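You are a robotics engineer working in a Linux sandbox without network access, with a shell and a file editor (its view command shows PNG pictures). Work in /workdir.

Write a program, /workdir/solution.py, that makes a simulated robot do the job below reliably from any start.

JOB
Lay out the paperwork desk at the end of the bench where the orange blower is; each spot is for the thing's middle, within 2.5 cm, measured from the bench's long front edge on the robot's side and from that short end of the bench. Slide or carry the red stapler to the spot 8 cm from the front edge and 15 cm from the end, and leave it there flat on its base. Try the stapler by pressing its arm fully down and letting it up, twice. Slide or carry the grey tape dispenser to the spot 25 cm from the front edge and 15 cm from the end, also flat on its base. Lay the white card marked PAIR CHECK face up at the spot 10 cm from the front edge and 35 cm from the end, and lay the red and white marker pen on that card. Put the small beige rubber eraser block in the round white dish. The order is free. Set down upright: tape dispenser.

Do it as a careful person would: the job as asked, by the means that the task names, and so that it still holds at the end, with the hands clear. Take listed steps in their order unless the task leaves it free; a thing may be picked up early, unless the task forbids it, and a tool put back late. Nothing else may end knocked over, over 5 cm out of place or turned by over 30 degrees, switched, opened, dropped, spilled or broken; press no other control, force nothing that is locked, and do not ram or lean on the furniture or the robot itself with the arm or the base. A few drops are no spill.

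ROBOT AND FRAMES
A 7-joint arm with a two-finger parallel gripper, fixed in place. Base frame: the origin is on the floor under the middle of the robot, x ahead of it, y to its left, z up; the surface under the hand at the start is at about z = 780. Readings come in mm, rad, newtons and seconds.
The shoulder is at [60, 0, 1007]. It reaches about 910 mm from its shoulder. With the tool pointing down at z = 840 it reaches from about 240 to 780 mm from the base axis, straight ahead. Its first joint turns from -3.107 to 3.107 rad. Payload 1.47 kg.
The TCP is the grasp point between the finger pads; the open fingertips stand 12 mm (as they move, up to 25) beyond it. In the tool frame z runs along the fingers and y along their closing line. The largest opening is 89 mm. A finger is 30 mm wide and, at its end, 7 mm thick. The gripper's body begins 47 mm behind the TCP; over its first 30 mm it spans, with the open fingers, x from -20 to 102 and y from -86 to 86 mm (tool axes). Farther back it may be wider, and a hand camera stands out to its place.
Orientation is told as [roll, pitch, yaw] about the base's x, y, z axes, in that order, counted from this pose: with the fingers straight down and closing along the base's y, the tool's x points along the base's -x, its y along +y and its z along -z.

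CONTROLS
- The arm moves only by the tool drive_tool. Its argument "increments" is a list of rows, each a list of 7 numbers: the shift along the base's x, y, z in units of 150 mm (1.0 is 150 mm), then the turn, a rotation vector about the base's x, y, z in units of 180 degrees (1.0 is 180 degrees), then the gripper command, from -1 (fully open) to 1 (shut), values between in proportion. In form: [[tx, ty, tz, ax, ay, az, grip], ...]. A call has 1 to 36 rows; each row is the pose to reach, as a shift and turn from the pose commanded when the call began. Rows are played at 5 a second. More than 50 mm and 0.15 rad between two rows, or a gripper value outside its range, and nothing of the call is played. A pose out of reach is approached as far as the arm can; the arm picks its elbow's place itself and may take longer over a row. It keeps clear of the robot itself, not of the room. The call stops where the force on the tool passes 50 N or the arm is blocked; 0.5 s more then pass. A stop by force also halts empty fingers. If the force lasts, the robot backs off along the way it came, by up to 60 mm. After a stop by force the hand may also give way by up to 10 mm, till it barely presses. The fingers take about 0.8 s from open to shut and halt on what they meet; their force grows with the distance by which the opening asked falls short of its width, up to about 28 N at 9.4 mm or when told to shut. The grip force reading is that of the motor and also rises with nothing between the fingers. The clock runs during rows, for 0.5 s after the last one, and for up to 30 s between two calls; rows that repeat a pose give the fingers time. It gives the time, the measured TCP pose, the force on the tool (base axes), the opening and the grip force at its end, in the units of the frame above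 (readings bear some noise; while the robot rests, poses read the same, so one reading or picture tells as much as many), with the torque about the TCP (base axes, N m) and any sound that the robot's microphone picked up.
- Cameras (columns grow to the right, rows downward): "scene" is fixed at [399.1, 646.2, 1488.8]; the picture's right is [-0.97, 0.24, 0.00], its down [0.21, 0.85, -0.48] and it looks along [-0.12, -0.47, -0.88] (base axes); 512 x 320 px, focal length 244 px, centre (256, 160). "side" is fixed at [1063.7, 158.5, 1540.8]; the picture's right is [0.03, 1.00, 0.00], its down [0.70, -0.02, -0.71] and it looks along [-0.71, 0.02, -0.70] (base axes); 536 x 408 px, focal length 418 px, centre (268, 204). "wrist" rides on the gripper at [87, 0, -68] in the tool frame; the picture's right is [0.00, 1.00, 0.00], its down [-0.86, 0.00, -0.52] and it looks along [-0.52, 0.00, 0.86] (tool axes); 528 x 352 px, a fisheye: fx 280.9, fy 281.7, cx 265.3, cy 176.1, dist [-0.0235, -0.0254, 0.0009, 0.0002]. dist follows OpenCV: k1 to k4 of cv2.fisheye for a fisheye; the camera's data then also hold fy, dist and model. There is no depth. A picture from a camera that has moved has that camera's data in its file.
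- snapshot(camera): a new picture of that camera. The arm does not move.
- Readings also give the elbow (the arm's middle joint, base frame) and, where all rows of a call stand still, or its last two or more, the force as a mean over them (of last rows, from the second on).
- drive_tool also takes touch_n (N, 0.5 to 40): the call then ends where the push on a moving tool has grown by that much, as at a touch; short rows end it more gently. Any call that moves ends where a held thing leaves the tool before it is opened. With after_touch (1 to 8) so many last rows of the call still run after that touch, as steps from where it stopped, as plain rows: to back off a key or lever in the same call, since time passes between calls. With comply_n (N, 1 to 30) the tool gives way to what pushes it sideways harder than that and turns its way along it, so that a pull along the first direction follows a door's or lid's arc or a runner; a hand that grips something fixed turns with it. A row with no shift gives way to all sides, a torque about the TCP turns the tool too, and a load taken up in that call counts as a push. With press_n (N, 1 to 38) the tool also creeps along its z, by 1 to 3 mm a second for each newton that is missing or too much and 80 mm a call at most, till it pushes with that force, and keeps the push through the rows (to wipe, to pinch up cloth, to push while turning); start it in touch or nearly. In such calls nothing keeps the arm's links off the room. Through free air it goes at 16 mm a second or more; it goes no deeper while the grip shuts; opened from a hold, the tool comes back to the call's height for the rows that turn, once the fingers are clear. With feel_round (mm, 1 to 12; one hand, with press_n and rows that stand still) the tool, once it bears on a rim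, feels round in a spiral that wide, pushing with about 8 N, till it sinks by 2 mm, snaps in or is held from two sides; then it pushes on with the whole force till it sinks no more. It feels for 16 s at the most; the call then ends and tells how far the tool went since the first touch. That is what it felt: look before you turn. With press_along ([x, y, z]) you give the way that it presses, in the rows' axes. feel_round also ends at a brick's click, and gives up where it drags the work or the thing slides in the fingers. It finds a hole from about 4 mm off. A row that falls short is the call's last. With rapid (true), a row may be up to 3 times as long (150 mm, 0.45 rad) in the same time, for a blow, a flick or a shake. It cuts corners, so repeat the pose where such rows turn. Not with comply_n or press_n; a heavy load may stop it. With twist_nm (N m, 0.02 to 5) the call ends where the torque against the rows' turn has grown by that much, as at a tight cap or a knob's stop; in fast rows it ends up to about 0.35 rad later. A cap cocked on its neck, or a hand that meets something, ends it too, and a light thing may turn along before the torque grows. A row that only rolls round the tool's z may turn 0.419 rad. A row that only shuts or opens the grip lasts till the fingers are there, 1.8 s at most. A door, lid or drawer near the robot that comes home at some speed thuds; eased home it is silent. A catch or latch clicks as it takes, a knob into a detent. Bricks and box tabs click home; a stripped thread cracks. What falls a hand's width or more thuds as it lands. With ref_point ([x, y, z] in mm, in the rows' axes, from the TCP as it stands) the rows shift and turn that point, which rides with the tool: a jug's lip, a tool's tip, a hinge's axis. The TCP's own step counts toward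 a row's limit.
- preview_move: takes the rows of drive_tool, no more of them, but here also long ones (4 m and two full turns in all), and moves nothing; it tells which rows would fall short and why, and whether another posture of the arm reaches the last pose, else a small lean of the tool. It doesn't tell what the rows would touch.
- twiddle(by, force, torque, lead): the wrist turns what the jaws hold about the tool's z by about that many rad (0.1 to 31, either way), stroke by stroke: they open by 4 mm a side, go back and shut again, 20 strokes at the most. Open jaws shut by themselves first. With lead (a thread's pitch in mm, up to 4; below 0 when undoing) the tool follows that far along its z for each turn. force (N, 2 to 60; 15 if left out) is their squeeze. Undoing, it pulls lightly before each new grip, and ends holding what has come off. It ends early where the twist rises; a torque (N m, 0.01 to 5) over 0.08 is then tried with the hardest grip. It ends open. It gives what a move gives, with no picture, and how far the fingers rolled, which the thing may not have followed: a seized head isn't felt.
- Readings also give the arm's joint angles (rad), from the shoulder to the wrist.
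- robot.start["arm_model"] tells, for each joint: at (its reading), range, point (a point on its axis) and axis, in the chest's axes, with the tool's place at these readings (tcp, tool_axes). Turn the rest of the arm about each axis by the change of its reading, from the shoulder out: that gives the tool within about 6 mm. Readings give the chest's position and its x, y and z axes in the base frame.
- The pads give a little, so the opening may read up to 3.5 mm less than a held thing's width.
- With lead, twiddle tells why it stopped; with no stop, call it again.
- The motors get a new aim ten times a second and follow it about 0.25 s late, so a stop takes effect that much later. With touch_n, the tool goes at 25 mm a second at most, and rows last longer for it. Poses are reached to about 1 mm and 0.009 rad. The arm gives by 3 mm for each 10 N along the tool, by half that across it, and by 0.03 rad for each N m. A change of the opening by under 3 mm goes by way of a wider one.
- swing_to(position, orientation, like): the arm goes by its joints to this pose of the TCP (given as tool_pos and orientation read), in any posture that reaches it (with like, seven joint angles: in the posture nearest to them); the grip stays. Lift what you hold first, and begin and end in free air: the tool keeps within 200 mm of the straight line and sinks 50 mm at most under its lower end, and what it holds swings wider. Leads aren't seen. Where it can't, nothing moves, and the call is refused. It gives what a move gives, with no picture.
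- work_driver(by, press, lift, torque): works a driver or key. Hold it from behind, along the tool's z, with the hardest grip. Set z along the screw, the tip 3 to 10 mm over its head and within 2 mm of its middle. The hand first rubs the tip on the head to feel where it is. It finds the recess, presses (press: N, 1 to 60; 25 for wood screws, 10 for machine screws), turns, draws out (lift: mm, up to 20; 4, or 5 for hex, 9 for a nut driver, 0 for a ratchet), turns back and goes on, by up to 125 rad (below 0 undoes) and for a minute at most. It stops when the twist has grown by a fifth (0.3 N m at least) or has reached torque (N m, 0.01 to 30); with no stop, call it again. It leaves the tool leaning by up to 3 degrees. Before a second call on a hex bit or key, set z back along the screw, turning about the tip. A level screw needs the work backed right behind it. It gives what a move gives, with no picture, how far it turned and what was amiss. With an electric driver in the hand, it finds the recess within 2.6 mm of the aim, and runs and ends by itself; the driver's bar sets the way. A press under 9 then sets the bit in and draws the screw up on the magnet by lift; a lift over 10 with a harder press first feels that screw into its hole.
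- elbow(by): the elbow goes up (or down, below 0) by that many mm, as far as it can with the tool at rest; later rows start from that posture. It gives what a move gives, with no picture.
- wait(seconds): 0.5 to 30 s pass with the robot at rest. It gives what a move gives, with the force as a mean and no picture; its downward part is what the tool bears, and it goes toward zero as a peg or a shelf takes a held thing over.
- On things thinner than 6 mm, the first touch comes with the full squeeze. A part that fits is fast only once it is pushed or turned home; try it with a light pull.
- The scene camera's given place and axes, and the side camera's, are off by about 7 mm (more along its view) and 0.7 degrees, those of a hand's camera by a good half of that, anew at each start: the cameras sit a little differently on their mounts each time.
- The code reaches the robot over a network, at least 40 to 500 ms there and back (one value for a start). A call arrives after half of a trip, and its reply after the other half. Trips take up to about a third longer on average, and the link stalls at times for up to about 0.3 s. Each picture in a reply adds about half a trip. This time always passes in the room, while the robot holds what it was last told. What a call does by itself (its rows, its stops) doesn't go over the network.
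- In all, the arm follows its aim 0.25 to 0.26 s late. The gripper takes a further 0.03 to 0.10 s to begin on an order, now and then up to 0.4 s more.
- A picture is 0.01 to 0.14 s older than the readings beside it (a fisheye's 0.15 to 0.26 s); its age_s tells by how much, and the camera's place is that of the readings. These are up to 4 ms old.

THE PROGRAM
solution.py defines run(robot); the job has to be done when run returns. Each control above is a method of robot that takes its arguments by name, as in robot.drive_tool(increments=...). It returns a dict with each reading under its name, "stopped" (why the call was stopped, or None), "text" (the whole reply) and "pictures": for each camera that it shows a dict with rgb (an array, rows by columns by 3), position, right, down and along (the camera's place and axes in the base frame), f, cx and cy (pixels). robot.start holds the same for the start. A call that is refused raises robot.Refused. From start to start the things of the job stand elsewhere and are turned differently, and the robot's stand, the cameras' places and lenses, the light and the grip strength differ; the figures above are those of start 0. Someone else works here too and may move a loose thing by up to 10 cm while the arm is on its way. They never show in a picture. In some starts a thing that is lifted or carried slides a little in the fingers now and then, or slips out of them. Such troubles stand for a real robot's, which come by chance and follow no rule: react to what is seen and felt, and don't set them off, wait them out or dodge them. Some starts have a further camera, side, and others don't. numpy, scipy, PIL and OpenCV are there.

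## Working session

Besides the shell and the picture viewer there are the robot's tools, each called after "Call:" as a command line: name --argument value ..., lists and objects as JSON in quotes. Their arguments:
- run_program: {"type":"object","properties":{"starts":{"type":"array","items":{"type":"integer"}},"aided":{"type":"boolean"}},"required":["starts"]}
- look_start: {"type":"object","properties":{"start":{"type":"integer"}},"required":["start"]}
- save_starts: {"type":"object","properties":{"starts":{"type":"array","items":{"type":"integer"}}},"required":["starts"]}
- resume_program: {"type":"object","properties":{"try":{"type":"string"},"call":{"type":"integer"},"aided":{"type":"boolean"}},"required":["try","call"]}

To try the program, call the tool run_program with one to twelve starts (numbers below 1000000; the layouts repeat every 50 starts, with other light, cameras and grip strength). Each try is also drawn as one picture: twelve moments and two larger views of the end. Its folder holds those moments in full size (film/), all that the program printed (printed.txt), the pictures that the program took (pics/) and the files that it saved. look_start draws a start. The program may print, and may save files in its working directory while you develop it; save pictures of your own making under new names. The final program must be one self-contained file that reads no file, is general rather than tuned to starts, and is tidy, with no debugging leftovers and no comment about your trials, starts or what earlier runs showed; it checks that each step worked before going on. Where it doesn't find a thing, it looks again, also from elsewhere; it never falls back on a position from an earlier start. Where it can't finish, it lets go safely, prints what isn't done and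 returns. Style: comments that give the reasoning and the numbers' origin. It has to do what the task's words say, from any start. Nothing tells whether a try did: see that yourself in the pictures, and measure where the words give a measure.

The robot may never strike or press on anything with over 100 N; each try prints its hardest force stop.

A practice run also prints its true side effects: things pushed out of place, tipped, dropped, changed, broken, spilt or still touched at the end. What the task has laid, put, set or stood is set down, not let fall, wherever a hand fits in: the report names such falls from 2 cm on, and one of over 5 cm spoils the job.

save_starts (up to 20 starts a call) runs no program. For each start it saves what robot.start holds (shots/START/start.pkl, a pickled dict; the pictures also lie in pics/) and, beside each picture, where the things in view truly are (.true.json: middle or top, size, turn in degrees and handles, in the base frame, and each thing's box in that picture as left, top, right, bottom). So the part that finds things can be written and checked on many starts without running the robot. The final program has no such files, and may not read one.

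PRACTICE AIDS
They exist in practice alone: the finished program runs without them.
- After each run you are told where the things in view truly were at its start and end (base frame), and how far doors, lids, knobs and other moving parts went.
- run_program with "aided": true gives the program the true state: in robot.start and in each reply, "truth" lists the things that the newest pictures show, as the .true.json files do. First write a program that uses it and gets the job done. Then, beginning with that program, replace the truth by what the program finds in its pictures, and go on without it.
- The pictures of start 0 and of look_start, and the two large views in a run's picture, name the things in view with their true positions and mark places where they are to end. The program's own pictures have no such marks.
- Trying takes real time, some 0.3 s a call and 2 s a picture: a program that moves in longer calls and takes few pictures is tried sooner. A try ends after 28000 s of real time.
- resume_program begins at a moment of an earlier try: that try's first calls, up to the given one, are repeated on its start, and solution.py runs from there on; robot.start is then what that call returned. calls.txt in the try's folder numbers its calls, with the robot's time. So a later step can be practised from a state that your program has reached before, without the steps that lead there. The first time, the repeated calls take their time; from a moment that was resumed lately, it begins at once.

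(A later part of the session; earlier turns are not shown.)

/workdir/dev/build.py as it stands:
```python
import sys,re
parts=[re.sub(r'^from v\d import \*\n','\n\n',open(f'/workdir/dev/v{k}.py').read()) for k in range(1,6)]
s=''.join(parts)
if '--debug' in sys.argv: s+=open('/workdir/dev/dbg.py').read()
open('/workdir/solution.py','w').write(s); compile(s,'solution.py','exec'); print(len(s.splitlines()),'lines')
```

Call:
run_program --starts '[520,570,612,614,617,620]' --aided true

```text
start 520: the program ran to its end; ended at 509 s after 231 calls; force stops 0; side effects: none; picture: runs/040_start520/film.png
truly, at the start (base frame, mm): stapler middle [473.0, 118.0, 796.0], turned -45.0 degrees; bench end top [396.0, 340.0, 780.0], turned -45.0 degrees; stapler arm middle [474.0, 117.0, 821.0], turned to -0.0 degrees (shut 0.0, open 9.0); tape dispenser middle [725.0, 29.0, 816.0], turned -45.0 degrees; check card middle [594.0, 156.0, 781.0], turned -45.0 degrees; marker pen middle [488.0, 342.0, 789.0], turned -52.0 degrees; crepe eraser middle [476.0, 526.0, 788.0], turned -35.0 degrees; dip dish top [346.0, 475.0, 788.0], turned 7.0 degrees
truly, at the end (base frame, mm): stapler middle [270.0, 341.0, 796.0], turned -45.0 degrees; bench end top [396.0, 340.0, 780.0], turned -45.0 degrees; stapler arm middle [271.0, 340.0, 821.0], turned to -0.0 degrees (shut 0.0, open 9.0); tape dispenser middle [402.0, 457.0, 816.0], turned 105.0 degrees; check card middle [424.0, 214.0, 781.0], turned -50.0 degrees; marker pen middle [424.0, 211.0, 791.0], turned -50.0 degrees; crepe eraser middle [308.0, 487.0, 796.0], turned -30.0 degrees; dip dish top [307.0, 487.0, 788.0], turned 7.0 degrees; dipping dish middle [307.0, 487.0, 803.0], turned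 7.0 degrees; heat dial middle [497.0, 618.0, 840.0], turned to -45.0 degrees (shut -45.0, open 45.0); blower switch middle [551.0, 566.0, 836.0], turned to -12.0 degrees (shut -12.0, open 12.0); blower head middle [585.0, 656.0, 945.0], turned to -0.0 degrees (shut -30.0, open 25.0); hot-air blower middle [562.0, 633.0, 872.0], turned -45.0 degrees; parcel scale tare button middle [625.0, 314.0, 799.0], slid to -0.0 (shut 0.0, open 2.0); parcel scale middle [647.0, 414.0, 789.0], turned -45.0 degrees
truly, parts that move: stapler arm turns from 0 (shut) to 9 (open) degrees: -0 at the start, -0 to 9 on the way, -0 at the end; heat dial turns from -45 (shut) to 45 (open) degrees: -45 at the start, -45 to -45 on the way, -45 at the end; parcel scale tare button slides from 0 (shut) to 2 (open) mm: -0 at the start, -0 to -0 on the way, -0 at the end; silver right shoe ankle chain turns from -70 (shut) to 70 (open) degrees: 0 at the start, 0 to 0 on the way, 0 at the end; silver left shoe ankle chain turns from -70 (shut) to 70 (open) degrees: 0 at the start, 0 to 0 on the way, 0 at the end; blower head turns from -30 (shut) to 25 (open) degrees: -0 at the start, -0 to -0 on the way, -0 at the end; blower switch turns from -12 (shut) to 12 (open) degrees: -12 at the start, -12 to -12 on the way, -12 at the end
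erase erase <UNWIND [1.19, -0.689, -0.243, 2.798, 2.47, -0.222, -2.569]> tape tape stapl stapl card card card pen <the desk is laid out> | STOPs 0
off: [2, 13, 1] pen 3 eraser 1 dish 41
cpu 31 pictures 50

start 570: the program ran to its end; ended at 501 s after 217 calls; force stops 0; side effects: none; picture: runs/040_start570/film.png
truly, at the start (base frame, mm): stapler middle [473.0, 118.0, 796.0], turned -45.0 degrees; bench end top [396.0, 340.0, 780.0], turned -45.0 degrees; stapler arm middle [474.0, 117.0, 821.0], turned to -0.0 degrees (shut 0.0, open 9.0); tape dispenser middle [725.0, 29.0, 816.0], turned -45.0 degrees; check card middle [594.0, 156.0, 781.0], turned -45.0 degrees; marker pen middle [488.0, 342.0, 789.0], turned -52.0 degrees; crepe eraser middle [476.0, 526.0, 788.0], turned -35.0 degrees; dip dish top [346.0, 475.0, 788.0], turned 7.0 degrees
truly, at the end (base frame, mm): stapler middle [269.0, 341.0, 796.0], turned -46.0 degrees; bench end top [396.0, 340.0, 780.0], turned -45.0 degrees; stapler arm middle [270.0, 340.0, 821.0], turned to -0.0 degrees (shut 0.0, open 9.0); tape dispenser middle [401.0, 457.0, 816.0], turned 105.0 degrees; check card middle [432.0, 204.0, 781.0], turned -51.0 degrees; marker pen middle [434.0, 202.0, 790.0], turned -51.0 degrees; crepe eraser middle [306.0, 489.0, 796.0], turned -30.0 degrees; dip dish top [305.0, 490.0, 788.0], turned 7.0 degrees; dipping dish middle [305.0, 490.0, 803.0], turned 7.0 degrees; heat dial middle [497.0, 618.0, 840.0], turned to -45.0 degrees (shut -45.0, open 45.0); blower switch middle [551.0, 566.0, 836.0], turned to -12.0 degrees (shut -12.0, open 12.0); blower head middle [585.0, 656.0, 945.0], turned to -0.0 degrees (shut -30.0, open 25.0); hot-air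 blower middle [562.0, 633.0, 872.0], turned -45.0 degrees; parcel scale tare button middle [625.0, 314.0, 799.0], slid to -0.0 (shut 0.0, open 2.0); parcel scale middle [647.0, 414.0, 789.0], turned -45.0 degrees
truly, parts that move: stapler arm turns from 0 (shut) to 9 (open) degrees: -0 at the start, -0 to 9 on the way, -0 at the end; heat dial turns from -45 (shut) to 45 (open) degrees: -45 at the start, -45 to -45 on the way, -45 at the end; parcel scale tare button slides from 0 (shut) to 2 (open) mm: -0 at the start, -0 to -0 on the way, -0 at the end; silver right shoe ankle chain turns from -70 (shut) to 70 (open) degrees: 0 at the start, 0 to 0 on the way, 0 at the end; silver left shoe ankle chain turns from -70 (shut) to 70 (open) degrees: 0 at the start, 0 to 0 on the way, 0 at the end; blower head turns from -30 (shut) to 25 (open) degrees: -0 at the start, -0 to -0 on the way, -0 at the end; blower switch turns from -12 (shut) to 12 (open) degrees: -12 at the start, -12 to -12 on the way, -12 at the end
erase erase <UNWIND [1.232, -0.813, -0.276, 2.864, 2.416, -0.284, -2.532]> tape NF[18]pen tape stapl stapl card card pen <the desk is laid out> | STOPs 0
off: [1, 12, 12] pen 3 eraser 1 dish 44
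cpu 30 pictures 48

start 612: the program ran to its end; ended at 466 s after 184 calls; force stops 0; side effects: none; picture: runs/040_start612/film.png
truly, at the start (base frame, mm): stapler middle [655.0, 9.0, 796.0], turned -45.0 degrees; bench end top [396.0, 340.0, 780.0], turned -45.0 degrees; stapler arm middle [656.0, 8.0, 821.0], turned to -0.0 degrees (shut 0.0, open 9.0); tape dispenser middle [723.0, 70.0, 816.0], turned -45.0 degrees; check card middle [546.0, 187.0, 781.0], turned -45.0 degrees; marker pen middle [453.0, 384.0, 789.0], turned -135.0 degrees; crepe eraser middle [462.0, 296.0, 788.0], turned -17.0 degrees; dip dish top [430.0, 543.0, 788.0], turned 52.0 degrees; dipping dish middle [430.0, 543.0, 803.0], turned 52.0 degrees; blower switch middle [551.0, 566.0, 836.0], turned to -12.0 degrees (shut -12.0, open 12.0); parcel scale tare button middle [625.0, 314.0, 799.0], slid to -0.0 (shut 0.0, open 2.0); heat dial middle [497.0, 618.0, 840.0], turned to -45.0 degrees (shut -45.0, open 45.0); blower head middle [585.0, 656.0, 945.0], turned to -0.0 degrees (shut -30.0, open 25.0); parcel scale middle [647.0, 414.0, 789.0], turned -45.0 degrees
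truly, at the end (base frame, mm): stapler middle [269.0, 341.0, 796.0], turned -45.0 degrees; bench end top [396.0, 340.0, 780.0], turned -45.0 degrees; stapler arm middle [270.0, 340.0, 821.0], turned to -0.0 degrees (shut 0.0, open 9.0); tape dispenser middle [386.0, 454.0, 816.0], turned -55.0 degrees; check card middle [426.0, 215.0, 781.0], turned -46.0 degrees; marker pen middle [426.0, 215.0, 791.0], turned 135.0 degrees; crepe eraser middle [432.0, 543.0, 796.0], turned 15.0 degrees; dip dish top [430.0, 543.0, 788.0], turned 52.0 degrees; dipping dish middle [430.0, 543.0, 803.0], turned 52.0 degrees; heat dial middle [497.0, 618.0, 840.0], turned to -45.0 degrees (shut -45.0, open 45.0); blower switch middle [551.0, 566.0, 836.0], turned to -12.0 degrees (shut -12.0, open 12.0); blower head middle [585.0, 656.0, 945.0], turned to -0.0 degrees (shut -30.0, open 25.0); hot-air blower middle [562.0, 633.0, 872.0], turned -45.0 degrees; parcel scale middle [647.0, 414.0, 789.0], turned -45.0 degrees; parcel scale tare button middle [625.0, 314.0, 799.0], slid to -0.0 (shut 0.0, open 2.0); hot-air blower cord middle [757.0, 633.0, 790.0]
truly, parts that move: stapler arm turns from 0 (shut) to 9 (open) degrees: -0 at the start, -0 to 9 on the way, -0 at the end; blower switch turns from -12 (shut) to 12 (open) degrees: -12 at the start, -12 to -12 on the way, -12 at the end; parcel scale tare button slides from 0 (shut) to 2 (open) mm: -0 at the start, -0 to -0 on the way, -0 at the end; heat dial turns from -45 (shut) to 45 (open) degrees: -45 at the start, -45 to -45 on the way, -45 at the end; blower head turns from -30 (shut) to 25 (open) degrees: -0 at the start, -0 to -0 on the way, -0 at the end; silver right shoe ankle chain turns from -70 (shut) to 70 (open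) degrees: 0 at the start, 0 to 0 on the way, 0 at the end; silver left shoe ankle chain turns from -70 (shut) to 70 (open) degrees: 0 at the start, 0 to 0 on the way, 0 at the end; top drawer slides from 0 (shut) to 315 (open) mm: 0 at the start, 0 to 0 on the way, 0 at the end
erase tape stapl stapl card card pen NF[27]pen NF[29]pen pen <the desk is laid out> | STOPs 0
off: [1, 7, 3] pen 0 eraser 2 dish 0
cpu 30 pictures 41

start 614: the program ran to its end; ended at 525 s after 216 calls; force stops 0; side effects: none; picture: runs/040_start614/film.png
truly, at the start (base frame, mm): stapler middle [484.0, 35.0, 796.0], turned -45.0 degrees; bench end top [325.0, 340.0, 780.0], turned -45.0 degrees; stapler arm middle [485.0, 34.0, 821.0], turned to -0.0 degrees (shut 0.0, open 9.0); tape dispenser middle [690.0, 2.0, 816.0], turned -45.0 degrees; check card middle [587.0, 119.0, 781.0], turned -45.0 degrees; marker pen middle [445.0, 304.0, 789.0], turned -45.0 degrees; crepe eraser middle [445.0, 474.0, 788.0], turned -45.0 degrees; dip dish top [310.0, 453.0, 788.0], turned 23.0 degrees; parcel scale tare button middle [554.0, 314.0, 799.0], slid to -0.0 (shut 0.0, open 2.0); ankle strap middle [678.0, 238.0, 843.0]; silver left shoe ankle chain middle [698.0, 248.0, 827.0], turned to 0.0 degrees (shut -70.0, open 70.0); left party shoe middle [705.0, 302.0, 834.0], turned -41.0 degrees; silver right shoe ankle chain middle [721.0, 224.0, 827.0], turned to 0.0 degrees (shut -70.0, open 70.0); parcel scale middle [576.0, 414.0, 789.0], turned -45.0 degrees; ankle strap middle [740.0, 170.0, 841.0]; right party shoe middle [775.0, 231.0, 834.0], turned -48.0 degrees
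truly, at the end (base frame, mm): stapler middle [198.0, 340.0, 796.0], turned -45.0 degrees; bench end top [325.0, 340.0, 780.0], turned -45.0 degrees; stapler arm middle [199.0, 339.0, 821.0], turned to -0.0 degrees (shut 0.0, open 9.0); tape dispenser middle [333.0, 476.0, 816.0], turned -45.0 degrees; check card middle [356.0, 216.0, 781.0], turned -45.0 degrees; marker pen middle [357.0, 216.0, 791.0], turned -45.0 degrees; crepe eraser middle [273.0, 425.0, 796.0], turned -46.0 degrees; dip dish top [275.0, 422.0, 788.0], turned 22.0 degrees; dipping dish middle [275.0, 422.0, 803.0], turned 22.0 degrees; heat dial middle [426.0, 617.0, 840.0], turned to -45.0 degrees (shut -45.0, open 45.0); blower switch middle [480.0, 566.0, 836.0], turned to -12.0 degrees (shut -12.0, open 12.0); parcel scale tare button middle [554.0, 314.0, 799.0], slid to -0.0 (shut 0.0, open 2.0); parcel scale middle [576.0, 414.0, 789.0], turned -45.0 degrees; blower head middle [514.0, 656.0, 945.0], turned to -0.0 degrees (shut -30.0, open 25.0); hot-air blower middle [491.0, 633.0, 872.0], turned -45.0 degrees; short end of the ankle strap middle [629.0, 235.0, 866.0]
truly, parts that move: stapler arm turns from 0 (shut) to 9 (open) degrees: -0 at the start, -0 to 9 on the way, -0 at the end; parcel scale tare button slides from 0 (shut) to 2 (open) mm: -0 at the start, -0 to -0 on the way, -0 at the end; silver left shoe ankle chain turns from -70 (shut) to 70 (open) degrees: 0 at the start, 0 to 0 on the way, 0 at the end; silver right shoe ankle chain turns from -70 (shut) to 70 (open) degrees: 0 at the start, 0 to 0 on the way, 0 at the end; heat dial turns from -45 (shut) to 45 (open) degrees: -45 at the start, -45 to -45 on the way, -45 at the end; blower switch turns from -12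 (shut) to 12 (open) degrees: -12 at the start, -12 to -12 on the way, -12 at the end; blower head turns from -30 (shut) to 25 (open) degrees: -0 at the start, -0 to -0 on the way, -0 at the end; top drawer slides from 0 (shut) to 315 (open) mm: 0 at the start, 0 to 0 on the way, 0 at the end
erase erase tape stapl stapl dish card card card pen <the desk is laid out> | STOPs 0
off: [0, 22, 4] pen 1 eraser 4 dish 47
cpu 28 pictures 48

start 617: the program ran to its end; ended at 540 s after 213 calls; force stops 0; side effects: none; picture: runs/040_start617/film.png
truly, at the start (base frame, mm): stapler middle [455.0, 115.0, 796.0], turned -45.0 degrees; bench end top [361.0, 375.0, 780.0], turned -45.0 degrees; stapler arm middle [456.0, 114.0, 821.0], turned to -0.0 degrees (shut 0.0, open 9.0); tape dispenser middle [750.0, 64.0, 816.0], turned -45.0 degrees; check card middle [611.0, 158.0, 781.0], turned -45.0 degrees; marker pen middle [484.0, 354.0, 789.0], turned 143.0 degrees; crepe eraser middle [481.0, 509.0, 788.0], turned -45.0 degrees; dip dish top [380.0, 554.0, 788.0], turned 23.0 degrees
truly, at the end (base frame, mm): stapler middle [233.0, 376.0, 796.0], turned -45.0 degrees; bench end top [361.0, 375.0, 780.0], turned -45.0 degrees; stapler arm middle [234.0, 375.0, 821.0], turned to -0.0 degrees (shut 0.0, open 9.0); tape dispenser middle [352.0, 489.0, 816.0], turned -45.0 degrees; check card middle [391.0, 252.0, 781.0], turned -49.0 degrees; marker pen middle [393.0, 254.0, 791.0], turned 131.0 degrees; crepe eraser middle [380.0, 583.0, 796.0], turned -76.0 degrees; dip dish top [380.0, 583.0, 788.0], turned 22.0 degrees; dipping dish middle [380.0, 583.0, 803.0], turned 22.0 degrees; heat dial middle [462.0, 653.0, 840.0], turned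 to -45.0 degrees (shut -45.0, open 45.0); blower switch middle [516.0, 601.0, 836.0], turned to -12.0 degrees (shut -12.0, open 12.0); blower head middle [550.0, 691.0, 945.0], turned to -0.0 degrees (shut -30.0, open 25.0); hot-air blower middle [527.0, 668.0, 872.0], turned -45.0 degrees; parcel scale middle [612.0, 449.0, 789.0], turned -45.0 degrees; parcel scale tare button middle [590.0, 349.0, 799.0], slid to -0.0 (shut 0.0, open 2.0); hot-air blower cord middle [721.0, 668.0, 790.0]
truly, parts that move: stapler arm turns from 0 (shut) to 9 (open) degrees: -0 at the start, -0 to 9 on the way, -0 at the end; heat dial turns from -45 (shut) to 45 (open) degrees: -45 at the start, -45 to -45 on the way, -45 at the end; parcel scale tare button slides from 0 (shut) to 2 (open) mm: -0 at the start, -0 to -0 on the way, -0 at the end; silver left shoe ankle chain turns from -70 (shut) to 70 (open) degrees: 0 at the start, 0 to 0 on the way, 0 at the end; silver right shoe ankle chain turns from -70 (shut) to 70 (open) degrees: 0 at the start, 0 to 0 on the way, 0 at the end; blower head turns from -30 (shut) to 25 (open) degrees: -0 at the start, -0 to -0 on the way, -0 at the end; blower switch turns from -12 (shut) to 12 (open) degrees: -12 at the start, -12 to -12 on the way, -12 at the end; top drawer slides from 0 (shut) to 315 (open) mm: 0 at the start, 0 to 0 on the way, 0 at the end
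erase erase NF[12]dish tape tape stapl stapl card card card pen <the desk is laid out> | STOPs 0
off: [1, 7, 5] pen 3 eraser 0 dish 29
cpu 34 pictures 48

start 620: the program ran to its end; ended at 517 s after 225 calls; force stops 0; side effects: none; picture: runs/040_start620/film.png
truly, at the start (base frame, mm): stapler middle [473.0, 118.0, 796.0], turned -45.0 degrees; bench end top [396.0, 340.0, 780.0], turned -45.0 degrees; stapler arm middle [474.0, 117.0, 821.0], turned to -0.0 degrees (shut 0.0, open 9.0); tape dispenser middle [725.0, 29.0, 816.0], turned -45.0 degrees; check card middle [594.0, 156.0, 781.0], turned -45.0 degrees; marker pen middle [488.0, 342.0, 789.0], turned -52.0 degrees; crepe eraser middle [476.0, 526.0, 788.0], turned -35.0 degrees; dip dish top [346.0, 475.0, 788.0], turned 7.0 degrees; dipping dish middle [346.0, 475.0, 803.0], turned 7.0 degrees; heat dial middle [497.0, 618.0, 840.0], turned to -45.0 degrees (shut -45.0, open 45.0); blower switch middle [551.0, 566.0, 836.0], turned to -12.0 degrees (shut -12.0, open 12.0); blower head middle [585.0, 656.0, 945.0], turned to -0.0 degrees (shut -30.0, open 25.0); parcel scale tare button middle [625.0, 314.0, 799.0], slid to -0.0 (shut 0.0, open 2.0)
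truly, at the end (base frame, mm): stapler middle [266.0, 341.0, 796.0], turned -45.0 degrees; bench end top [396.0, 340.0, 780.0], turned -45.0 degrees; stapler arm middle [267.0, 340.0, 821.0], turned to -0.0 degrees (shut 0.0, open 9.0); tape dispenser middle [399.0, 457.0, 816.0], turned 105.0 degrees; check card middle [424.0, 214.0, 781.0], turned -48.0 degrees; marker pen middle [424.0, 212.0, 791.0], turned -48.0 degrees; crepe eraser middle [307.0, 483.0, 796.0], turned -45.0 degrees; dip dish top [307.0, 485.0, 788.0], turned 7.0 degrees; dipping dish middle [307.0, 485.0, 803.0], turned 7.0 degrees; heat dial middle [497.0, 618.0, 840.0], turned to -45.0 degrees (shut -45.0, open 45.0); blower switch middle [551.0, 566.0, 836.0], turned to -12.0 degrees (shut -12.0, open 12.0); blower head middle [585.0, 656.0, 945.0], turned to -0.0 degrees (shut -30.0, open 25.0); hot-air blower middle [562.0, 633.0, 872.0], turned -45.0 degrees; parcel scale tare button middle [625.0, 314.0, 799.0], slid to -0.0 (shut 0.0, open 2.0); parcel scale middle [647.0, 414.0, 789.0], turned -45.0 degrees
truly, parts that move: stapler arm turns from 0 (shut) to 9 (open) degrees: -0 at the start, -0 to 9 on the way, -0 at the end; heat dial turns from -45 (shut) to 45 (open) degrees: -45 at the start, -45 to -45 on the way, -45 at the end; blower switch turns from -12 (shut) to 12 (open) degrees: -12 at the start, -12 to -12 on the way, -12 at the end; blower head turns from -30 (shut) to 25 (open) degrees: -0 at the start, -0 to -0 on the way, -0 at the end; parcel scale tare button slides from 0 (shut) to 2 (open) mm: -0 at the start, -0 to -0 on the way, -0 at the end; silver right shoe ankle chain turns from -70 (shut) to 70 (open) degrees: 0 at the start, 0 to 0 on the way, 0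 at the end; silver left shoe ankle chain turns from -70 (shut) to 70 (open) degrees: 0 at the start, 0 to 0 on the way, 0 at the end
erase erase <UNWIND [-1.922, 0.733, 2.84, 2.81, 2.496, -0.248, -2.651]> tape tape stapl stapl card card card pen <the desk is laid out> | STOPs 0
off: [3, 11, 1] pen 2 eraser 2 dish 40
cpu 31 pictures 50
```

```bash
cd /workdir; sed -n 1,50p runs/040_start620/dbg.txt | cut -c1-130 | grep -v "^    fit"; echo ------; grep -n "lay the pen" -A60 runs/040_start612/dbg.txt | cut -c1-150 | head -75
```

```text
      #1 t1 drive r3 uvNone h306.2 rpy[0, 0, 0] w88.9 F[-0.08, 0.05, 0.02] j3 0.0   
      #2 t4 swing r0 uvNone h297.3 rpy[0, 30, -115] w88.9 F[0.8, -0.1, -0.4] j3 0.6   
      #3 t5 drive r3 uvNone h297.5 rpy[0, 30, -115] w88.9 F[-0.11, -0.06, -0.08] j3 0.6   
      #5 t8 drive r10 uvNone h296.5 rpy[0, 30, -150] w88.9 F[0.51, -0.09, -0.15] j3 0.4   
      #7 t11 drive r10 uvNone h298.1 rpy[0, 30, 175] w88.9 F[-0.13, -0.35, 0.05] j3 0.1   
      #9 t14 drive r11 uv[676, 238] h268.9 rpy[0, 30, -170] w88.9 F[0.68, 0.24, 0.03] j3 0.3   
      #11 t18 drive r14 uv[414, 292] h282.3 rpy[0, 15, 135] w88.9 F[-0.41, 0.28, -0.18] j3 0.2   
      #13 t23 drive r21 uv[169, 318] h316.7 rpy[0, 30, -135] w88.9 F[-0.26, -0.2, 0.13] j3 0.5   
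      #15 t28 drive r21 uv[195, 119] h267.5 rpy[0, 10, -45] w88.9 F[-0.1, -0.35, -0.13] j3 0.5   
about to put the eraser in the dish
   choose_shove ('eraser', 0)
      #17 t44 drive r30 uv[190, 220] h160.2 rpy[0, 48, -125] w88.9 F[0.04, 0.16, -0.18] j3 1.6   
      #19 t46 drive r3 uv[190, 220] h160.2 rpy[0, 48, -125] w65.7 F[0.15, 0.17, 0.01] j3 1.6   
      #20 t48 drive r4 uv[195, 207] h160.3 rpy[-1, 48, -125] w65.7 F[0.11, -0.45, 0.15] j3 1.4   
      #21 t55 drive r33 uv[174, 320] h56.9 rpy[0, 48, -124] w65.7 F[-0.08, -0.06, 0.12] j3 2.1 {'touch_n': 2.5}  
   approach ('eraser', 'x=0 tips=3 width=56 opening=66 cost=9 turn=-270 tilt=48 y=0 firm=0', 'clear', 3.7)
      #23 t60 drive r16 uv[168, 351] h28.9 rpy[0, 48, -124] w65.7 F[0.26, 0.28, 0.11] j3 2.1 {'touch_n': 2.5}  
      #24 t61 drive r3 uv[168, 351] h29.1 rpy[0, 48, -124] w56.1 F[-0.19, 0.0, 0.13] j3 2.1   
   free_place ('eraser', [222, 156])
      #25 t63 drive r3 uv[168, 351] h41.4 rpy[0, 48, -124] w56.1 F[0.1, 0.05, -0.17] j3 2.1   
      #26 t66 drive r10 uv[212, 315] h41.3 rpy[0, 48, -124] w56.1 F[-0.12, 0.18, -0.39] j3 2.1 {'touch_n': 4.0}  
      #27 t70 drive r13 uv[227, 244] h54.0 rpy[0, 48, -124] w56.1 F[0.01, -0.3, -0.66] j3 1.9 {'touch_n': 4.0}  
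      #28 t75 drive r13 uv[224, 162] h39.3 rpy[-1, 48, -125] w56.1 F[0.12, -0.31, -0.31] j3 1.8 {'touch_n': 4.0}  
      #29 t77 drive r5 uv[223, 150] h42.1 rpy[0, 48, -124] w56.1 F[-0.02, 0.16, -0.06] j3 1.7 {'touch_n': 4.0}  
      #30 t78 drive r3 uv[224, 148] h41.2 rpy[0, 48, -124] w56.1 F[-0.04, -0.1, -0.51] j3 1.7 {'touch_n': 4.0}  
      #31 t79 drive r14 uv[224, 148] h41.0 rpy[0, 48, -124] w56.1 F[0.2, 0.0, -0.2] j3 1.7 {'touch_n': 2} TOUCH 
      #32 t80 drive r3 uv[223, 148] h41.1 rpy[0, 47, -124] w61.2 F[0.15, 0.08, 0.03] j3 1.7   
      #33 t84 drive r10 uv[247, 20] h158.5 rpy[0, 48, -124] w61.2 F[-0.47, -0.17, 0.18] j3 2.8   
      #34 t86 drive r3 uv[247, 20] h158.6 rpy[0, 48, -124] w88.9 F[-0.16, -0.3, -0.13] j3 2.8   
about to put the eraser in the dish
   choose_shove ('eraser', 0)
UNWIND [-1.922, 0.733, 2.84, 2.81, 2.496, -0.248, -2.651]
      #36 t88 drive r6 uv[247, 21] h291.5 rpy[0, 48, -124] w88.9 F[-0.51, 0.02, 0.05] j3 2.7   
      #37 t96 swing r0 uv[264, 166] h297.8 rpy[0, 30, -142] w88.9 F[0.9, -0.5, 0.2] j3 0.6   
      #38 t100 drive r19 uv[221, 158] h159.3 rpy[0, 0, 147] w88.9 F[0.0, 0.15, -0.26] j3 1.6   
      #40 t102 drive r3 uv[221, 158] h159.3 rpy[0, 0, 147] w56.0 F[-0.01, 0.05, -0.28] j3 1.6   
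      #41 t104 drive r4 uv[222, 154] h161.1 rpy[0, 0, 146] w56.0 F[-0.26, -0.11, 0.36] j3 1.5   
      #42 t109 drive r24 uv[221, 154] h54.2 rpy[0, 0, 146] w56.0 F[-0.02, -0.11, -0.09] j3 2.0 {'touch_n': 2.5}  
      #44 t112 drive r7 uv[223, 153] h160.6 rpy[0, 0, 146] w56.0 F[-0.41, 0.04, 0.28] j3 1.5   
------
152:about to lay the pen on the card
153-   choose_shove ('marker pen', 60)
154-      #136 t356 drive r13 uv[283, 339] h161.4 rpy[0, -12, 134] w88.5 F[-0.14, -0.19, 0.01] j3 0.1   
155-    fit[26] marker pen [251, 242] yaw-136 s0.92 err [ 0.9 -1.4] -1 z9
156-      #138 t359 drive r3 uv[283, 339] h161.4 rpy[0, -12, 134] w0.0 F[0.02, -0.22, 0.18] j3 0.1   
157-      #139 t360 drive r4 uv[282, 337] h159.9 rpy[0, -12, 134] w0.0 F[0.03, -0.02, -0.07] j3 0.1   
158-      #140 t366 drive r23 uv[261, 338] h59.9 rpy[0, -12, 134] w0.0 F[0.48, -0.11, 0.07] j3 0.1 {'touch_n': 2.5}  
159-    NOT FOUND[27] marker pen
160-      #142 t369 drive r7 uv[282, 337] h159.6 rpy[0, -12, 134] w0.0 F[-0.04, 0.17, 0.28] j3 0.1   
161-      #143 t371 drive r4 uv[282, 337] h159.6 rpy[0, -12, 135] w0.0 F[-0.04, -0.11, -0.06] j3 0.1   
162-      #144 t373 drive r3 uv[282, 337] h159.6 rpy[0, -12, 135] w88.9 F[-0.04, -0.04, -0.02] j3 0.1   
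163-    fit[28] marker pen [251, 242] yaw-136 s0.92 err [ 1.  -1.4] -1 z9
164-      #146 t376 drive r3 uv[282, 337] h159.6 rpy[0, -12, 135] w0.1 F[-0.24, 0.05, 0.1] j3 0.1   
165-      #147 t378 drive r4 uv[283, 337] h160.6 rpy[0, -12, 134] w0.1 F[-0.02, -0.17, -0.08] j3 0.1   
166-      #148 t383 drive r23 uv[261, 338] h60.9 rpy[0, -12, 134] w0.1 F[0.06, -0.08, -0.33] j3 0.1 {'touch_n': 2.5}  
167-    NOT FOUND[29] marker pen
168-   approach ('marker pen', 'x=-96 tips=3 width=0 opening=0 cost=2 turn=-450 tilt=-12 y=0 firm=1', 'clear', 11.2)
169-      #150 t388 drive r13 uv[256, 336] h29.8 rpy[0, -12, 134] w0.1 F[-0.04, -0.14, 0.13] j3 0.1 {'touch_n': 2.5}  
170-      #151 t392 drive r19 uv[254, 278] h29.8 rpy[0, -12, 134] w0.1 F[-0.51, 0.41, -0.11] j3 0.1 {'touch_n': 4}  
171-      #152 t394 drive r8 uv[281, 277] h159.7 rpy[0, -12, 134] w0.1 F[-0.46, 0.25, 0.32] j3 0.1   
172-      #153 t397 drive r3 uv[281, 277] h159.6 rpy[0, -12, 134] w88.9 F[0.04, -0.09, -0.13] j3 0.1   
173-    fit[30] marker pen [250, 187] yaw-136 s0.92 err [ 0.5 -2. ] -1 z9
174:about to lay the pen on the card
175-   choose_shove ('marker pen', 0)
176-      #155 t403 drive r23 uv[250, 173] h159.8 rpy[0, 0, -136] w88.9 F[0.01, -0.13, 0.2] j3 0.3   
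177-    fit[31] marker pen [251, 189] yaw-136 s0.95 err [ 2.  -1.6] -1 z9
178-      #157 t406 drive r3 uv[250, 173] h159.8 rpy[0, 0, -136] w34.2 F[0.05, 0.07, 0.12] j3 0.3   
179-      #158 t408 drive r4 uv[250, 173] h160.7 rpy[0, 0, -136] w34.2 F[-0.09, -0.23, -0.29] j3 0.3   
180-      #159 t414 drive r23 uv[251, 173] h58.3 rpy[0, 0, -136] w34.2 F[0.14, 0.24, -0.19] j3 0.2 {'touch_n': 2.5}  
181-    fit[32] marker pen [251, 188] yaw-136 s0.91 err [ 1.9 -1.9] -1 z9
182-   approach ('marker pen', 'x=15 tips=2 width=16 opening=34 cost=3 turn=-360 tilt=0 y=0 firm=1', 'clear', 12.1)
183-      #161 t418 drive r13 uv[249, 174] h28.6 rpy[0, 0, -136] w34.2 F[-0.21, -0.06, -0.1] j3 0.2 {'touch_n': 2.5}  
184-      #162 t419 drive r3 uv[250, 174] h27.2 rpy[0, 0, -136] w34.2 F[-0.07, 0.02, -0.08] j3 0.2 {'touch_n': 2.5}  
185-      #163 t421 drive r3 uv[250, 174] h27.2 rpy[0, 0, -136] w20.2 F[-0.11, -0.06, 0.01] j3 0.2   
186-      #164 t423 drive r3 uv[250, 173] h39.6 rpy[0, 0, -136] w20.2 F[-0.11, -0.09, 0.24] j3 0.2   
187-      #165 t426 drive r10 uv[298, 135] h40.9 rpy[0, 0, -136] w20.2 F[-0.15, 0.32, -0.2] j3 0.2 {'touch_n': 4.0}  
188-      #166 t430 drive r10 uv[341, 92] h39.4 rpy[0, 0, -136] w20.2 F[-0.03, -0.09, -0.55] j3 0.2 {'touch_n': 4.0}  
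189-      #167 t435 drive r22 uv[335, 103] h40.8 rpy[0, 0, 134] w20.2 F[-0.38, 0.2, -0.06] j3 0.1 {'touch_n': 4.0}  
190-      #168 t437 drive r3 uv[335, 103] h39.8 rpy[0, 0, 134] w20.2 F[-0.02, 0.1, -0.02] j3 0.1 {'touch_n': 4.0}  
191-    fit[33] card [350, 102] yaw134 s0.73 err [-1.  -0.8] -0 z1
192-      #170 t440 drive r12 uv[336, 103] h29.6 rpy[0, 0, 134] w20.2 F[0.2, 0.7, 0.0] j3 0.1 {'touch_n': 2} TOUCH 
193-      #171 t441 drive r3 uv[335, 103] h29.5 rpy[0, 0, 134] w27.6 F[-0.25, -0.08, -0.22] j3 0.1   
194-      #172 t444 drive r8 uv[336, 104] h161.7 rpy[0, 0, 134] w27.6 F[-0.21, -0.02, 0.33] j3 0.1   
195-      #173 t446 drive r3 uv[336, 104] h161.5 rpy[0, 0, 134] w89.0 F[-0.19, 0.13, -0.07] j3 0.1   
196-    fit[34] marker pen [351, 102] yaw135 s0.72 err [-0.4 -1.9] -0 z11
197-      #175 t453 drive r27 uv[337, 62] h196.5 rpy[0, 30, -153] w89.0 F[-0.05, 0.2, -0.08] j3 -0.1   
198-    fit[35] marker pen [352, 103] yaw135 s0.71 err [ 0.9 -2.1] -0 z11
199-    fit[36] card [350, 103] yaw134 s0.95 err [ 0.1 -0.5] -0 z1
200-      #178 t458 drive r11 uv[156, 40] h197.5 rpy[0, 30, -129] w89.0 F[-0.22, 0.08, 0.32] j3 0.0   
201-    fit[37] stapler [151, 81] yaw-45 s1.00 err [ 1.  -1.1] -0 z16
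202-      #180 t461 drive r10 uv[158, 202] h198.2 rpy[0, 30, -131] w89.0 F[0.46, 0.12, -0.27] j3 0.0   
203-    fit[38] tape dispenser [153, 244] yaw-55 s0.81 err [ 0.2 -0. ] -0 z36
204-      #182 t465 drive r8 uv[128, 297] h196.1 rpy[0, 30, -129] w89.0 F[0.1, 0.47, -0.06] j3 0.0   
205-    fit[39] dish [122, 338] yaw0 s1.00 err [ 1.2 -1.4] 0 z23
206-    fit[40] eraser [123, 339] yaw14 s0.97 err [ 0.6 -0.7] -1 z16
207-the desk is laid out
```

```bash
cd /workdir/dev; python build.py; sed -n 1,330p ../solution.py
```

```text
1748 lines
"""Lays out the paperwork desk: stapler, tape dispenser, card, pen and eraser.

A survey with the wrist camera finds the bench's edges, a height map of the clutter
and the outlines of the things. Each step then looks again from close up, picks the
grip and the way that keep clearest of everything, and checks its result. At the end
the whole desk is looked over, and whatever has gone amiss is done again.

Lengths are in mm, angles in degrees and places in the base frame unless a comment
says otherwise. The planners' costs are weighed against mm of clearance given up.
"""
from copy import copy
from dataclasses import dataclass, replace
from itertools import combinations, product

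import cv2
import numpy as np
from scipy import ndimage, sparse
from scipy.optimize import least_squares
from scipy.sparse.csgraph import dijkstra
from scipy.spatial import cKDTree
from scipy.spatial.transform import Rotation

# ------------------------------------------------------------------ geometry

BENCH_Z = 780.0                       # as told; the survey measures it again
TOOL_DOWN = np.diag([-1.0, 1.0, -1.0])
CAMERA_IN_TOOL = np.array([87.0, 0.0, -68.0])
CAMERA_AXES = np.array([[0, 1, 0], [-0.856, 0, -0.517], [-0.517, 0, 0.856]])    # in the tool
FULL_OPENING = 88.7                   # as the open gripper reads


def unit(angle):
    return np.array([np.cos(np.radians(angle)), np.sin(np.radians(angle))])


def heading(vector):
    return float(np.degrees(np.arctan2(vector[1], vector[0])))


def wrap(angle, period=360):
    return (angle + period / 2) % period - period / 2


def distance(a, b):
    return np.linalg.norm(a - b, axis=-1)


def turn_z(angle):
    c, s = unit(angle)
    return np.array([[c, -s, 0.0], [s, c, 0.0], [0.0, 0.0, 1.0]])


def tool_axes(yaw, tilt=0.0):
    """Tool turned by yaw and leant about its closing line; at a tilt of 30 the
    camera looks straight down."""
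    return Rotation.from_euler("ZY", [yaw, tilt], degrees=True).as_matrix() @ TOOL_DOWN


def box(xs, ys, zs):
    return np.array(list(product(xs, ys, zs)), float)


def tip_length(opening):
    """How far the fingertips stand beyond the TCP: they ride on 55 mm links,
    from the told 12 mm when open to 25 mm half shut."""
    return np.sqrt(55.0 ** 2 - (opening / 2 - 9.0) ** 2) - 29.5


def finger_boxes(opening):
    """The finger on the tool's +y side from its tip to its knuckle, as (x, y, z) spans in
    the tool frame. Like the palm's, the sizes were felt out against the bench's edge."""
    y, tip = opening / 2, tip_length(opening)
    return [((-15, 15), (y, y + 7.5), (tip - 9, tip)),
            ((-15, 15), (y, y + 14.3), (tip - 42, tip - 9)),
            ((-15, 15), (y, y + 22), (tip - 49, tip - 42)),
            ((-15, 15), (y, y + 31), (tip - 57, tip - 49)),
            ((-16, 16), (20, 53 + 0.8 * y), (-85, tip - 57))]


# The palm, the camera's bracket, the camera, and the round flange as two boxes.
PALM_BOXES = [((-24, 30), (0, 45), (-80, -47)),
              ((30, 88), (0, 20), (-110, -52)),
              ((88, 108), (0, 20), (-110, -68)),
              ((-56, 56), (0, 30), (-110, -80)),
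              ((-42, 42), (0, 57), (-110, -80))]


# ------------------------------------------------------------------ pictures

# Colours as (log R/G, log G/B) less the same of the bench top, which takes out
# the lamp's strength and the camera's colour cast. Measured on the things.
COLOURS = {"bench": (0.0, 0.0), "grey": (-0.25, -0.17), "beige": (-0.16, 0.09),
           "tape": (-0.17, 0.22), "red": (0.50, -0.14), "orange": (0.40, 0.80)}


class Picture:
    """A wrist picture with its fisheye geometry and its colour classes."""

    def __init__(self, data, opening, mount):
        self.data = data
        self.mount = mount            # shared: the camera's shift and turn on its bracket
        self.told_axes = np.array([data["right"], data["down"], data["along"]], float)
        self.focal = np.array([data["f"], data["fy"]], float)
        self.centre = np.array([data["cx"], data["cy"]], float)
        self.remount()
        self.valid = self._unobstructed(opening)
        self._classify()

    def remount(self, mount=None):
        mount = self.mount if mount is None else mount
        self.origin = self.data["position"] + mount[:3] @ self.told_axes
        self.axes = Rotation.from_rotvec(mount[3:]).as_matrix() @ self.told_axes

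    def _lens(self, q):
        r = np.hypot(q[..., 0], q[..., 1]) + 1e-9
        angle = np.minimum(np.arctan2(r, q[..., 2]), 1.45)    # the lens model folds beyond
        k1, k2, k3, k4 = self.data["dist"]
        t = angle * angle
        bent = angle * (1 + t * (k1 + t * (k2 + t * (k3 + t * k4))))
        return q[..., :2] * (bent / r)[..., None] * self.focal + self.centre

    def pixels(self, points):
        return self._lens((points - self.origin) @ self.axes.T)

    def slant(self, xy, z):
        """Tangent of the angle off the vertical at which these places are seen."""
        return distance(xy, self.origin[:2]) / (self.origin[2] - z)

    def on_plane(self, pixels, z):
        """Where the rays of these pixels meet the level plane at z."""
        flat = (np.asarray(pixels, float).reshape(-1, 1, 2) - self.centre) / self.focal
        flat = cv2.fisheye.undistortPoints(flat, np.eye(3), np.array(self.data["dist"], float))
        rays = np.c_[flat[:, 0], np.ones(len(flat))] @ self.axes
        along = (z - self.origin[2]) / np.minimum(rays[:, 2], -1e-3)
        return self.origin[:2] + rays[:, :2] * along[:, None]

    @staticmethod
    def sample(layer, pixels):
        """Reads a layer at a 2-D array of pixels; 0 outside the picture."""
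        return cv2.remap(layer, pixels.astype(np.float32), None, cv2.INTER_LINEAR)

    def shows(self, thing):
        """Whether a thing would be in plain view: steeply from above, and nearly all of it."""
        return (self.slant(thing.xy, thing.z) < 0.7
                and self.sample(self.valid, self.pixels(thing.body())[None]).mean() > 0.85)

    def without(self, things):
        """The same picture with all that these things may hide counted as unseen."""
        masked = copy(self)
        masked.valid = self.valid.copy()
        for thing in things:
            hull = cv2.convexHull(self.pixels(thing.bounds()).astype(np.int32))
            cv2.fillConvexPoly(masked.valid, hull, 0)
        masked.layers = {name: layer * masked.valid for name, layer in self.layers.items()}
        return masked

    def _unobstructed(self, opening):
        """1 where the room shows: inside the fisheye's circle and beside the fingers."""
        rows, cols = self.data["rgb"].shape[:2]
        valid = np.zeros((rows, cols), np.uint8)
        cv2.circle(valid, tuple(int(c) for c in self.centre), 262, 1, -1)
        valid[-20:] = 0               # the gripper's body shows along the lower edge
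        for spans, side in product(finger_boxes(opening), (1, -1)):
            corners = box(*[(low - 3, high + 3) for low, high in spans]) * [1, side, 1]
            outline = self._lens((corners - CAMERA_IN_TOOL) @ CAMERA_AXES.T - self.mount[:3])
            cv2.fillConvexPoly(valid, cv2.convexHull(outline.astype(np.int32)), 0)
        return valid.astype(np.float32)

    def _against_bench(self, rgb, logs):
        """For each pixel, its log brightness against the bench top's, and how far it is
        from each of the COLOURS."""
        chroma = logs[..., :2] - logs[..., 1:]
        clipped = np.clip((rgb[..., :2] - 240) / 10, 0, 1)
        # The bench top is the commonest mildly warm colour in any picture of it.
        lit = (rgb[..., 1] > 0.45 * np.percentile(rgb[..., 1], 90)) & (self.valid > 0)
        warm = (np.abs(chroma - 0.24) < 0.18).all(-1) & lit & (clipped[..., 0] == 0)
        bench = np.float32([0.25, 0.21])
        for radius in (0.2, 0.08, 0.05, 0.04):
            near = warm & (distance(chroma, bench) < radius)
            if near.any():
                bench = np.median(chroma[near], axis=0)
        chroma -= bench
        # Green against blue holds longest as a picture is overexposed. Red, and then green,
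        # read too low there: by as much as the bench's would at its brightest, going by blue.
        on_bench = near | (np.abs(chroma[..., 1] + 0.03) < 0.08) & lit
        bench_logs = logs[on_bench] if on_bench.any() else np.zeros((1, 3), np.float32)
        brightest = np.percentile(bench_logs[:, 2], 97) + np.float32([bench.sum(), bench[1]])
        hidden = clipped * np.maximum(0, brightest - np.log(255)).astype(np.float32)

        def off_colour(red_green, green_blue):
            green = np.clip(green_blue - chroma[..., 1], 0, hidden[..., 1])
            red = np.clip(red_green - chroma[..., 0] + green, 0, hidden[..., 0])
            return np.hypot(chroma[..., 0] + red - green - red_green,
                            chroma[..., 1] + green - green_blue)

        return (logs[..., 1] - np.median(bench_logs[:, 1]),
                {name: off_colour(*colour) for name, colour in COLOURS.items()})

    def _classify(self):
        rgb = cv2.GaussianBlur(self.data["rgb"].astype(np.float32), (0, 0), 0.7)
        logs = np.log(rgb + 4)        # the 4 keep the grain of dark pixels from looking like colour
        light, far = self._against_bench(rgb, logs)

        def nearer(*names):
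            """0 to 1, and 0.5 where another colour is as near as one of these."""
            own = np.min([far[n] for n in names], axis=0)
            other = np.min([far[n] for n in far if n not in names], axis=0)
            return np.clip(0.5 + (other - own) / 0.16, 0, 1)

        def brighter(level):
            return np.clip(0.5 + (light - level) / 0.3, 0, 1)

        # The floor, the shoe box and the stapler's base are under half as bright as
        # the bench; white things in shade are still two thirds as bright.
        lit = brighter(-0.9)
        layers = {
            "bench": nearer("bench") * lit,
            "red": nearer("red"),
            "orange": nearer("orange"),
            "beige": nearer("beige", "tape") * lit,
            "tape": nearer("tape") * lit,
            "grey": nearer("grey", "beige", "tape"),
            "white": nearer("grey") * brighter(-0.55),
            "paper": nearer("grey") * brighter(0.0),
        }
        self.layers = {name: (layer * self.valid).astype(np.float32)
                       for name, layer in layers.items()}
        # Grey upright faces mirror the bench's colour, so "surely bare bench" asks for
        # a close match; gaps as small as the top's flecks are filled again.
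        bare = far["bench"] < np.minimum(0.075, far["grey"] - 0.05)
        bare &= (light > -0.55) & (self.valid > 0)
        gaps, _ = ndimage.label(~bare)
        bare |= np.bincount(gaps.ravel())[gaps] < 60
        # Small islands are things of the bench's colour, such as the shoes' insoles.
        islands, _ = ndimage.label(ndimage.binary_opening(bare, iterations=2))
        large = np.bincount(islands.ravel())[islands] > 2500
        self.layers["bare"] = np.float32((islands > 0) & large)
        shade = logs[..., 1:].mean(axis=-1)
        self.layers["grain"] = shade - cv2.GaussianBlur(shade, (0, 0), 4)


class Grid:
    """A level raster over all that the arm can reach; rows run along y."""

    def __init__(self, step, low=(-150.0, -450.0), high=(950.0, 850.0)):
        self.step, self.low = step, np.array(low, float)
        self.xy = np.stack(np.meshgrid(*[np.arange(a, b, step) for a, b in zip(low, high)]), -1)

    def pixels(self, picture, z):
        return picture.pixels(np.dstack([self.xy, np.full(self.xy.shape[:2], z)]))

    def places(self, cells):
        return self.low + np.asarray(cells, float) * self.step

    def cells(self, xy):
        """(rows, columns) of the cells nearest to these places."""
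        cells = np.rint((xy - self.low) / self.step).astype(int)
        rows, cols = self.xy.shape[:2]
        return np.clip(cells[..., 1], 0, rows - 1), np.clip(cells[..., 0], 0, cols - 1)

    def heights(self, points):
        """The highest of the points in each cell; -1000 where there is none."""
        heights = np.full(self.xy.shape[:2], -1000.0)
        inside = ((points[:, :2] > self.low) & (points[:, :2] < self.xy[-1, -1])).all(axis=1)
        np.maximum.at(heights, self.cells(points[inside, :2]), points[inside, 2])
        return heights


def match_flecks(pictures, z):
    """Pairs of pixels, in two pictures each, that show the same fleck of the bench top."""
    grid = Grid(1.5)
    half, reach = 10, 10              # cells: 3 cm patches, sought within the mount's error
    plans = []
    for picture in pictures:
        pixels = grid.pixels(picture, z)
        bench = picture.sample(picture.layers["bench"], pixels) > 0.3
        bench &= picture.slant(grid.xy, z) < 0.9
        clear = cv2.erode(bench.astype(np.uint8), np.ones((2 * half + 5,) * 2, np.uint8),
                          borderValue=0)
        plans.append((picture.sample(picture.layers["grain"], pixels), clear))
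    matches = []
    for i, j in combinations(range(len(pictures)), 2):
        (one, clear_one), (two, clear_two) = plans[i], plans[j]
        flecks = cv2.goodFeaturesToTrack(one, 40, 0.05, 12, mask=clear_one & clear_two)
        pairs = []
        for col, row in ([] if flecks is None else flecks[:, 0].astype(int)):
            wide = half + reach
            if min(col, row) < wide or row + wide >= one.shape[0] or col + wide >= one.shape[1]:
                continue
            fit = cv2.matchTemplate(two[row - wide:row + wide + 1, col - wide:col + wide + 1],
                                    one[row - half:row + half + 1, col - half:col + half + 1],
                                    cv2.TM_CCOEFF_NORMED)
            _, best, _, (x, y) = cv2.minMaxLoc(fit)
            if best > 0.75 and 0 < x < 2 * reach and 0 < y < 2 * reach:
                across = x + peak(fit[y, x - 1:x + 2]) - reach
                down = y + peak(fit[y - 1:y + 2, x]) - reach
                pairs.append([(col, row), (col + across, row + down)])
        if pairs:
            points = np.dstack([grid.places(pairs), np.full((len(pairs), 2), z)])
            matches.append((pictures[i], pictures[i].pixels(points[:, 0]),
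                            pictures[j], pictures[j].pixels(points[:, 1])))
    return matches


def peak(three):
    """Offset of the top of the parabola through three samples."""
    return 0.5 * (three[0] - three[2]) / min(three[0] - 2 * three[1] + three[2], -1e-9)


def calibrate(pictures, mount):
    """Finds how the camera really sits, and the bench's height, by making the flecks
    of the bench top coincide between differently turned views. Returns that height."""
    matches = match_flecks(pictures, BENCH_Z)
    told_error = np.array([4.0, 4.0, 4.0, 0.007, 0.007, 0.007, 3.0])     # mm, rad, mm

    def misfit(x):
        for picture in pictures:
            picture.remount(x[:6])
        apart = [(a.on_plane(in_a, BENCH_Z + x[6]) - b.on_plane(in_b, BENCH_Z + x[6])).ravel()
                 for a, in_a, b, in_b in matches]
        return np.concatenate(apart + [x / told_error])

    fit = least_squares(misfit, np.zeros(7), x_scale=told_error, loss="soft_l1", f_scale=0.7)
    mount[:] = fit.x[:6]
    for picture in pictures:
        picture.remount()
    return BENCH_Z + fit.x[6]


# --------------------------------------------------------------------- bench
```

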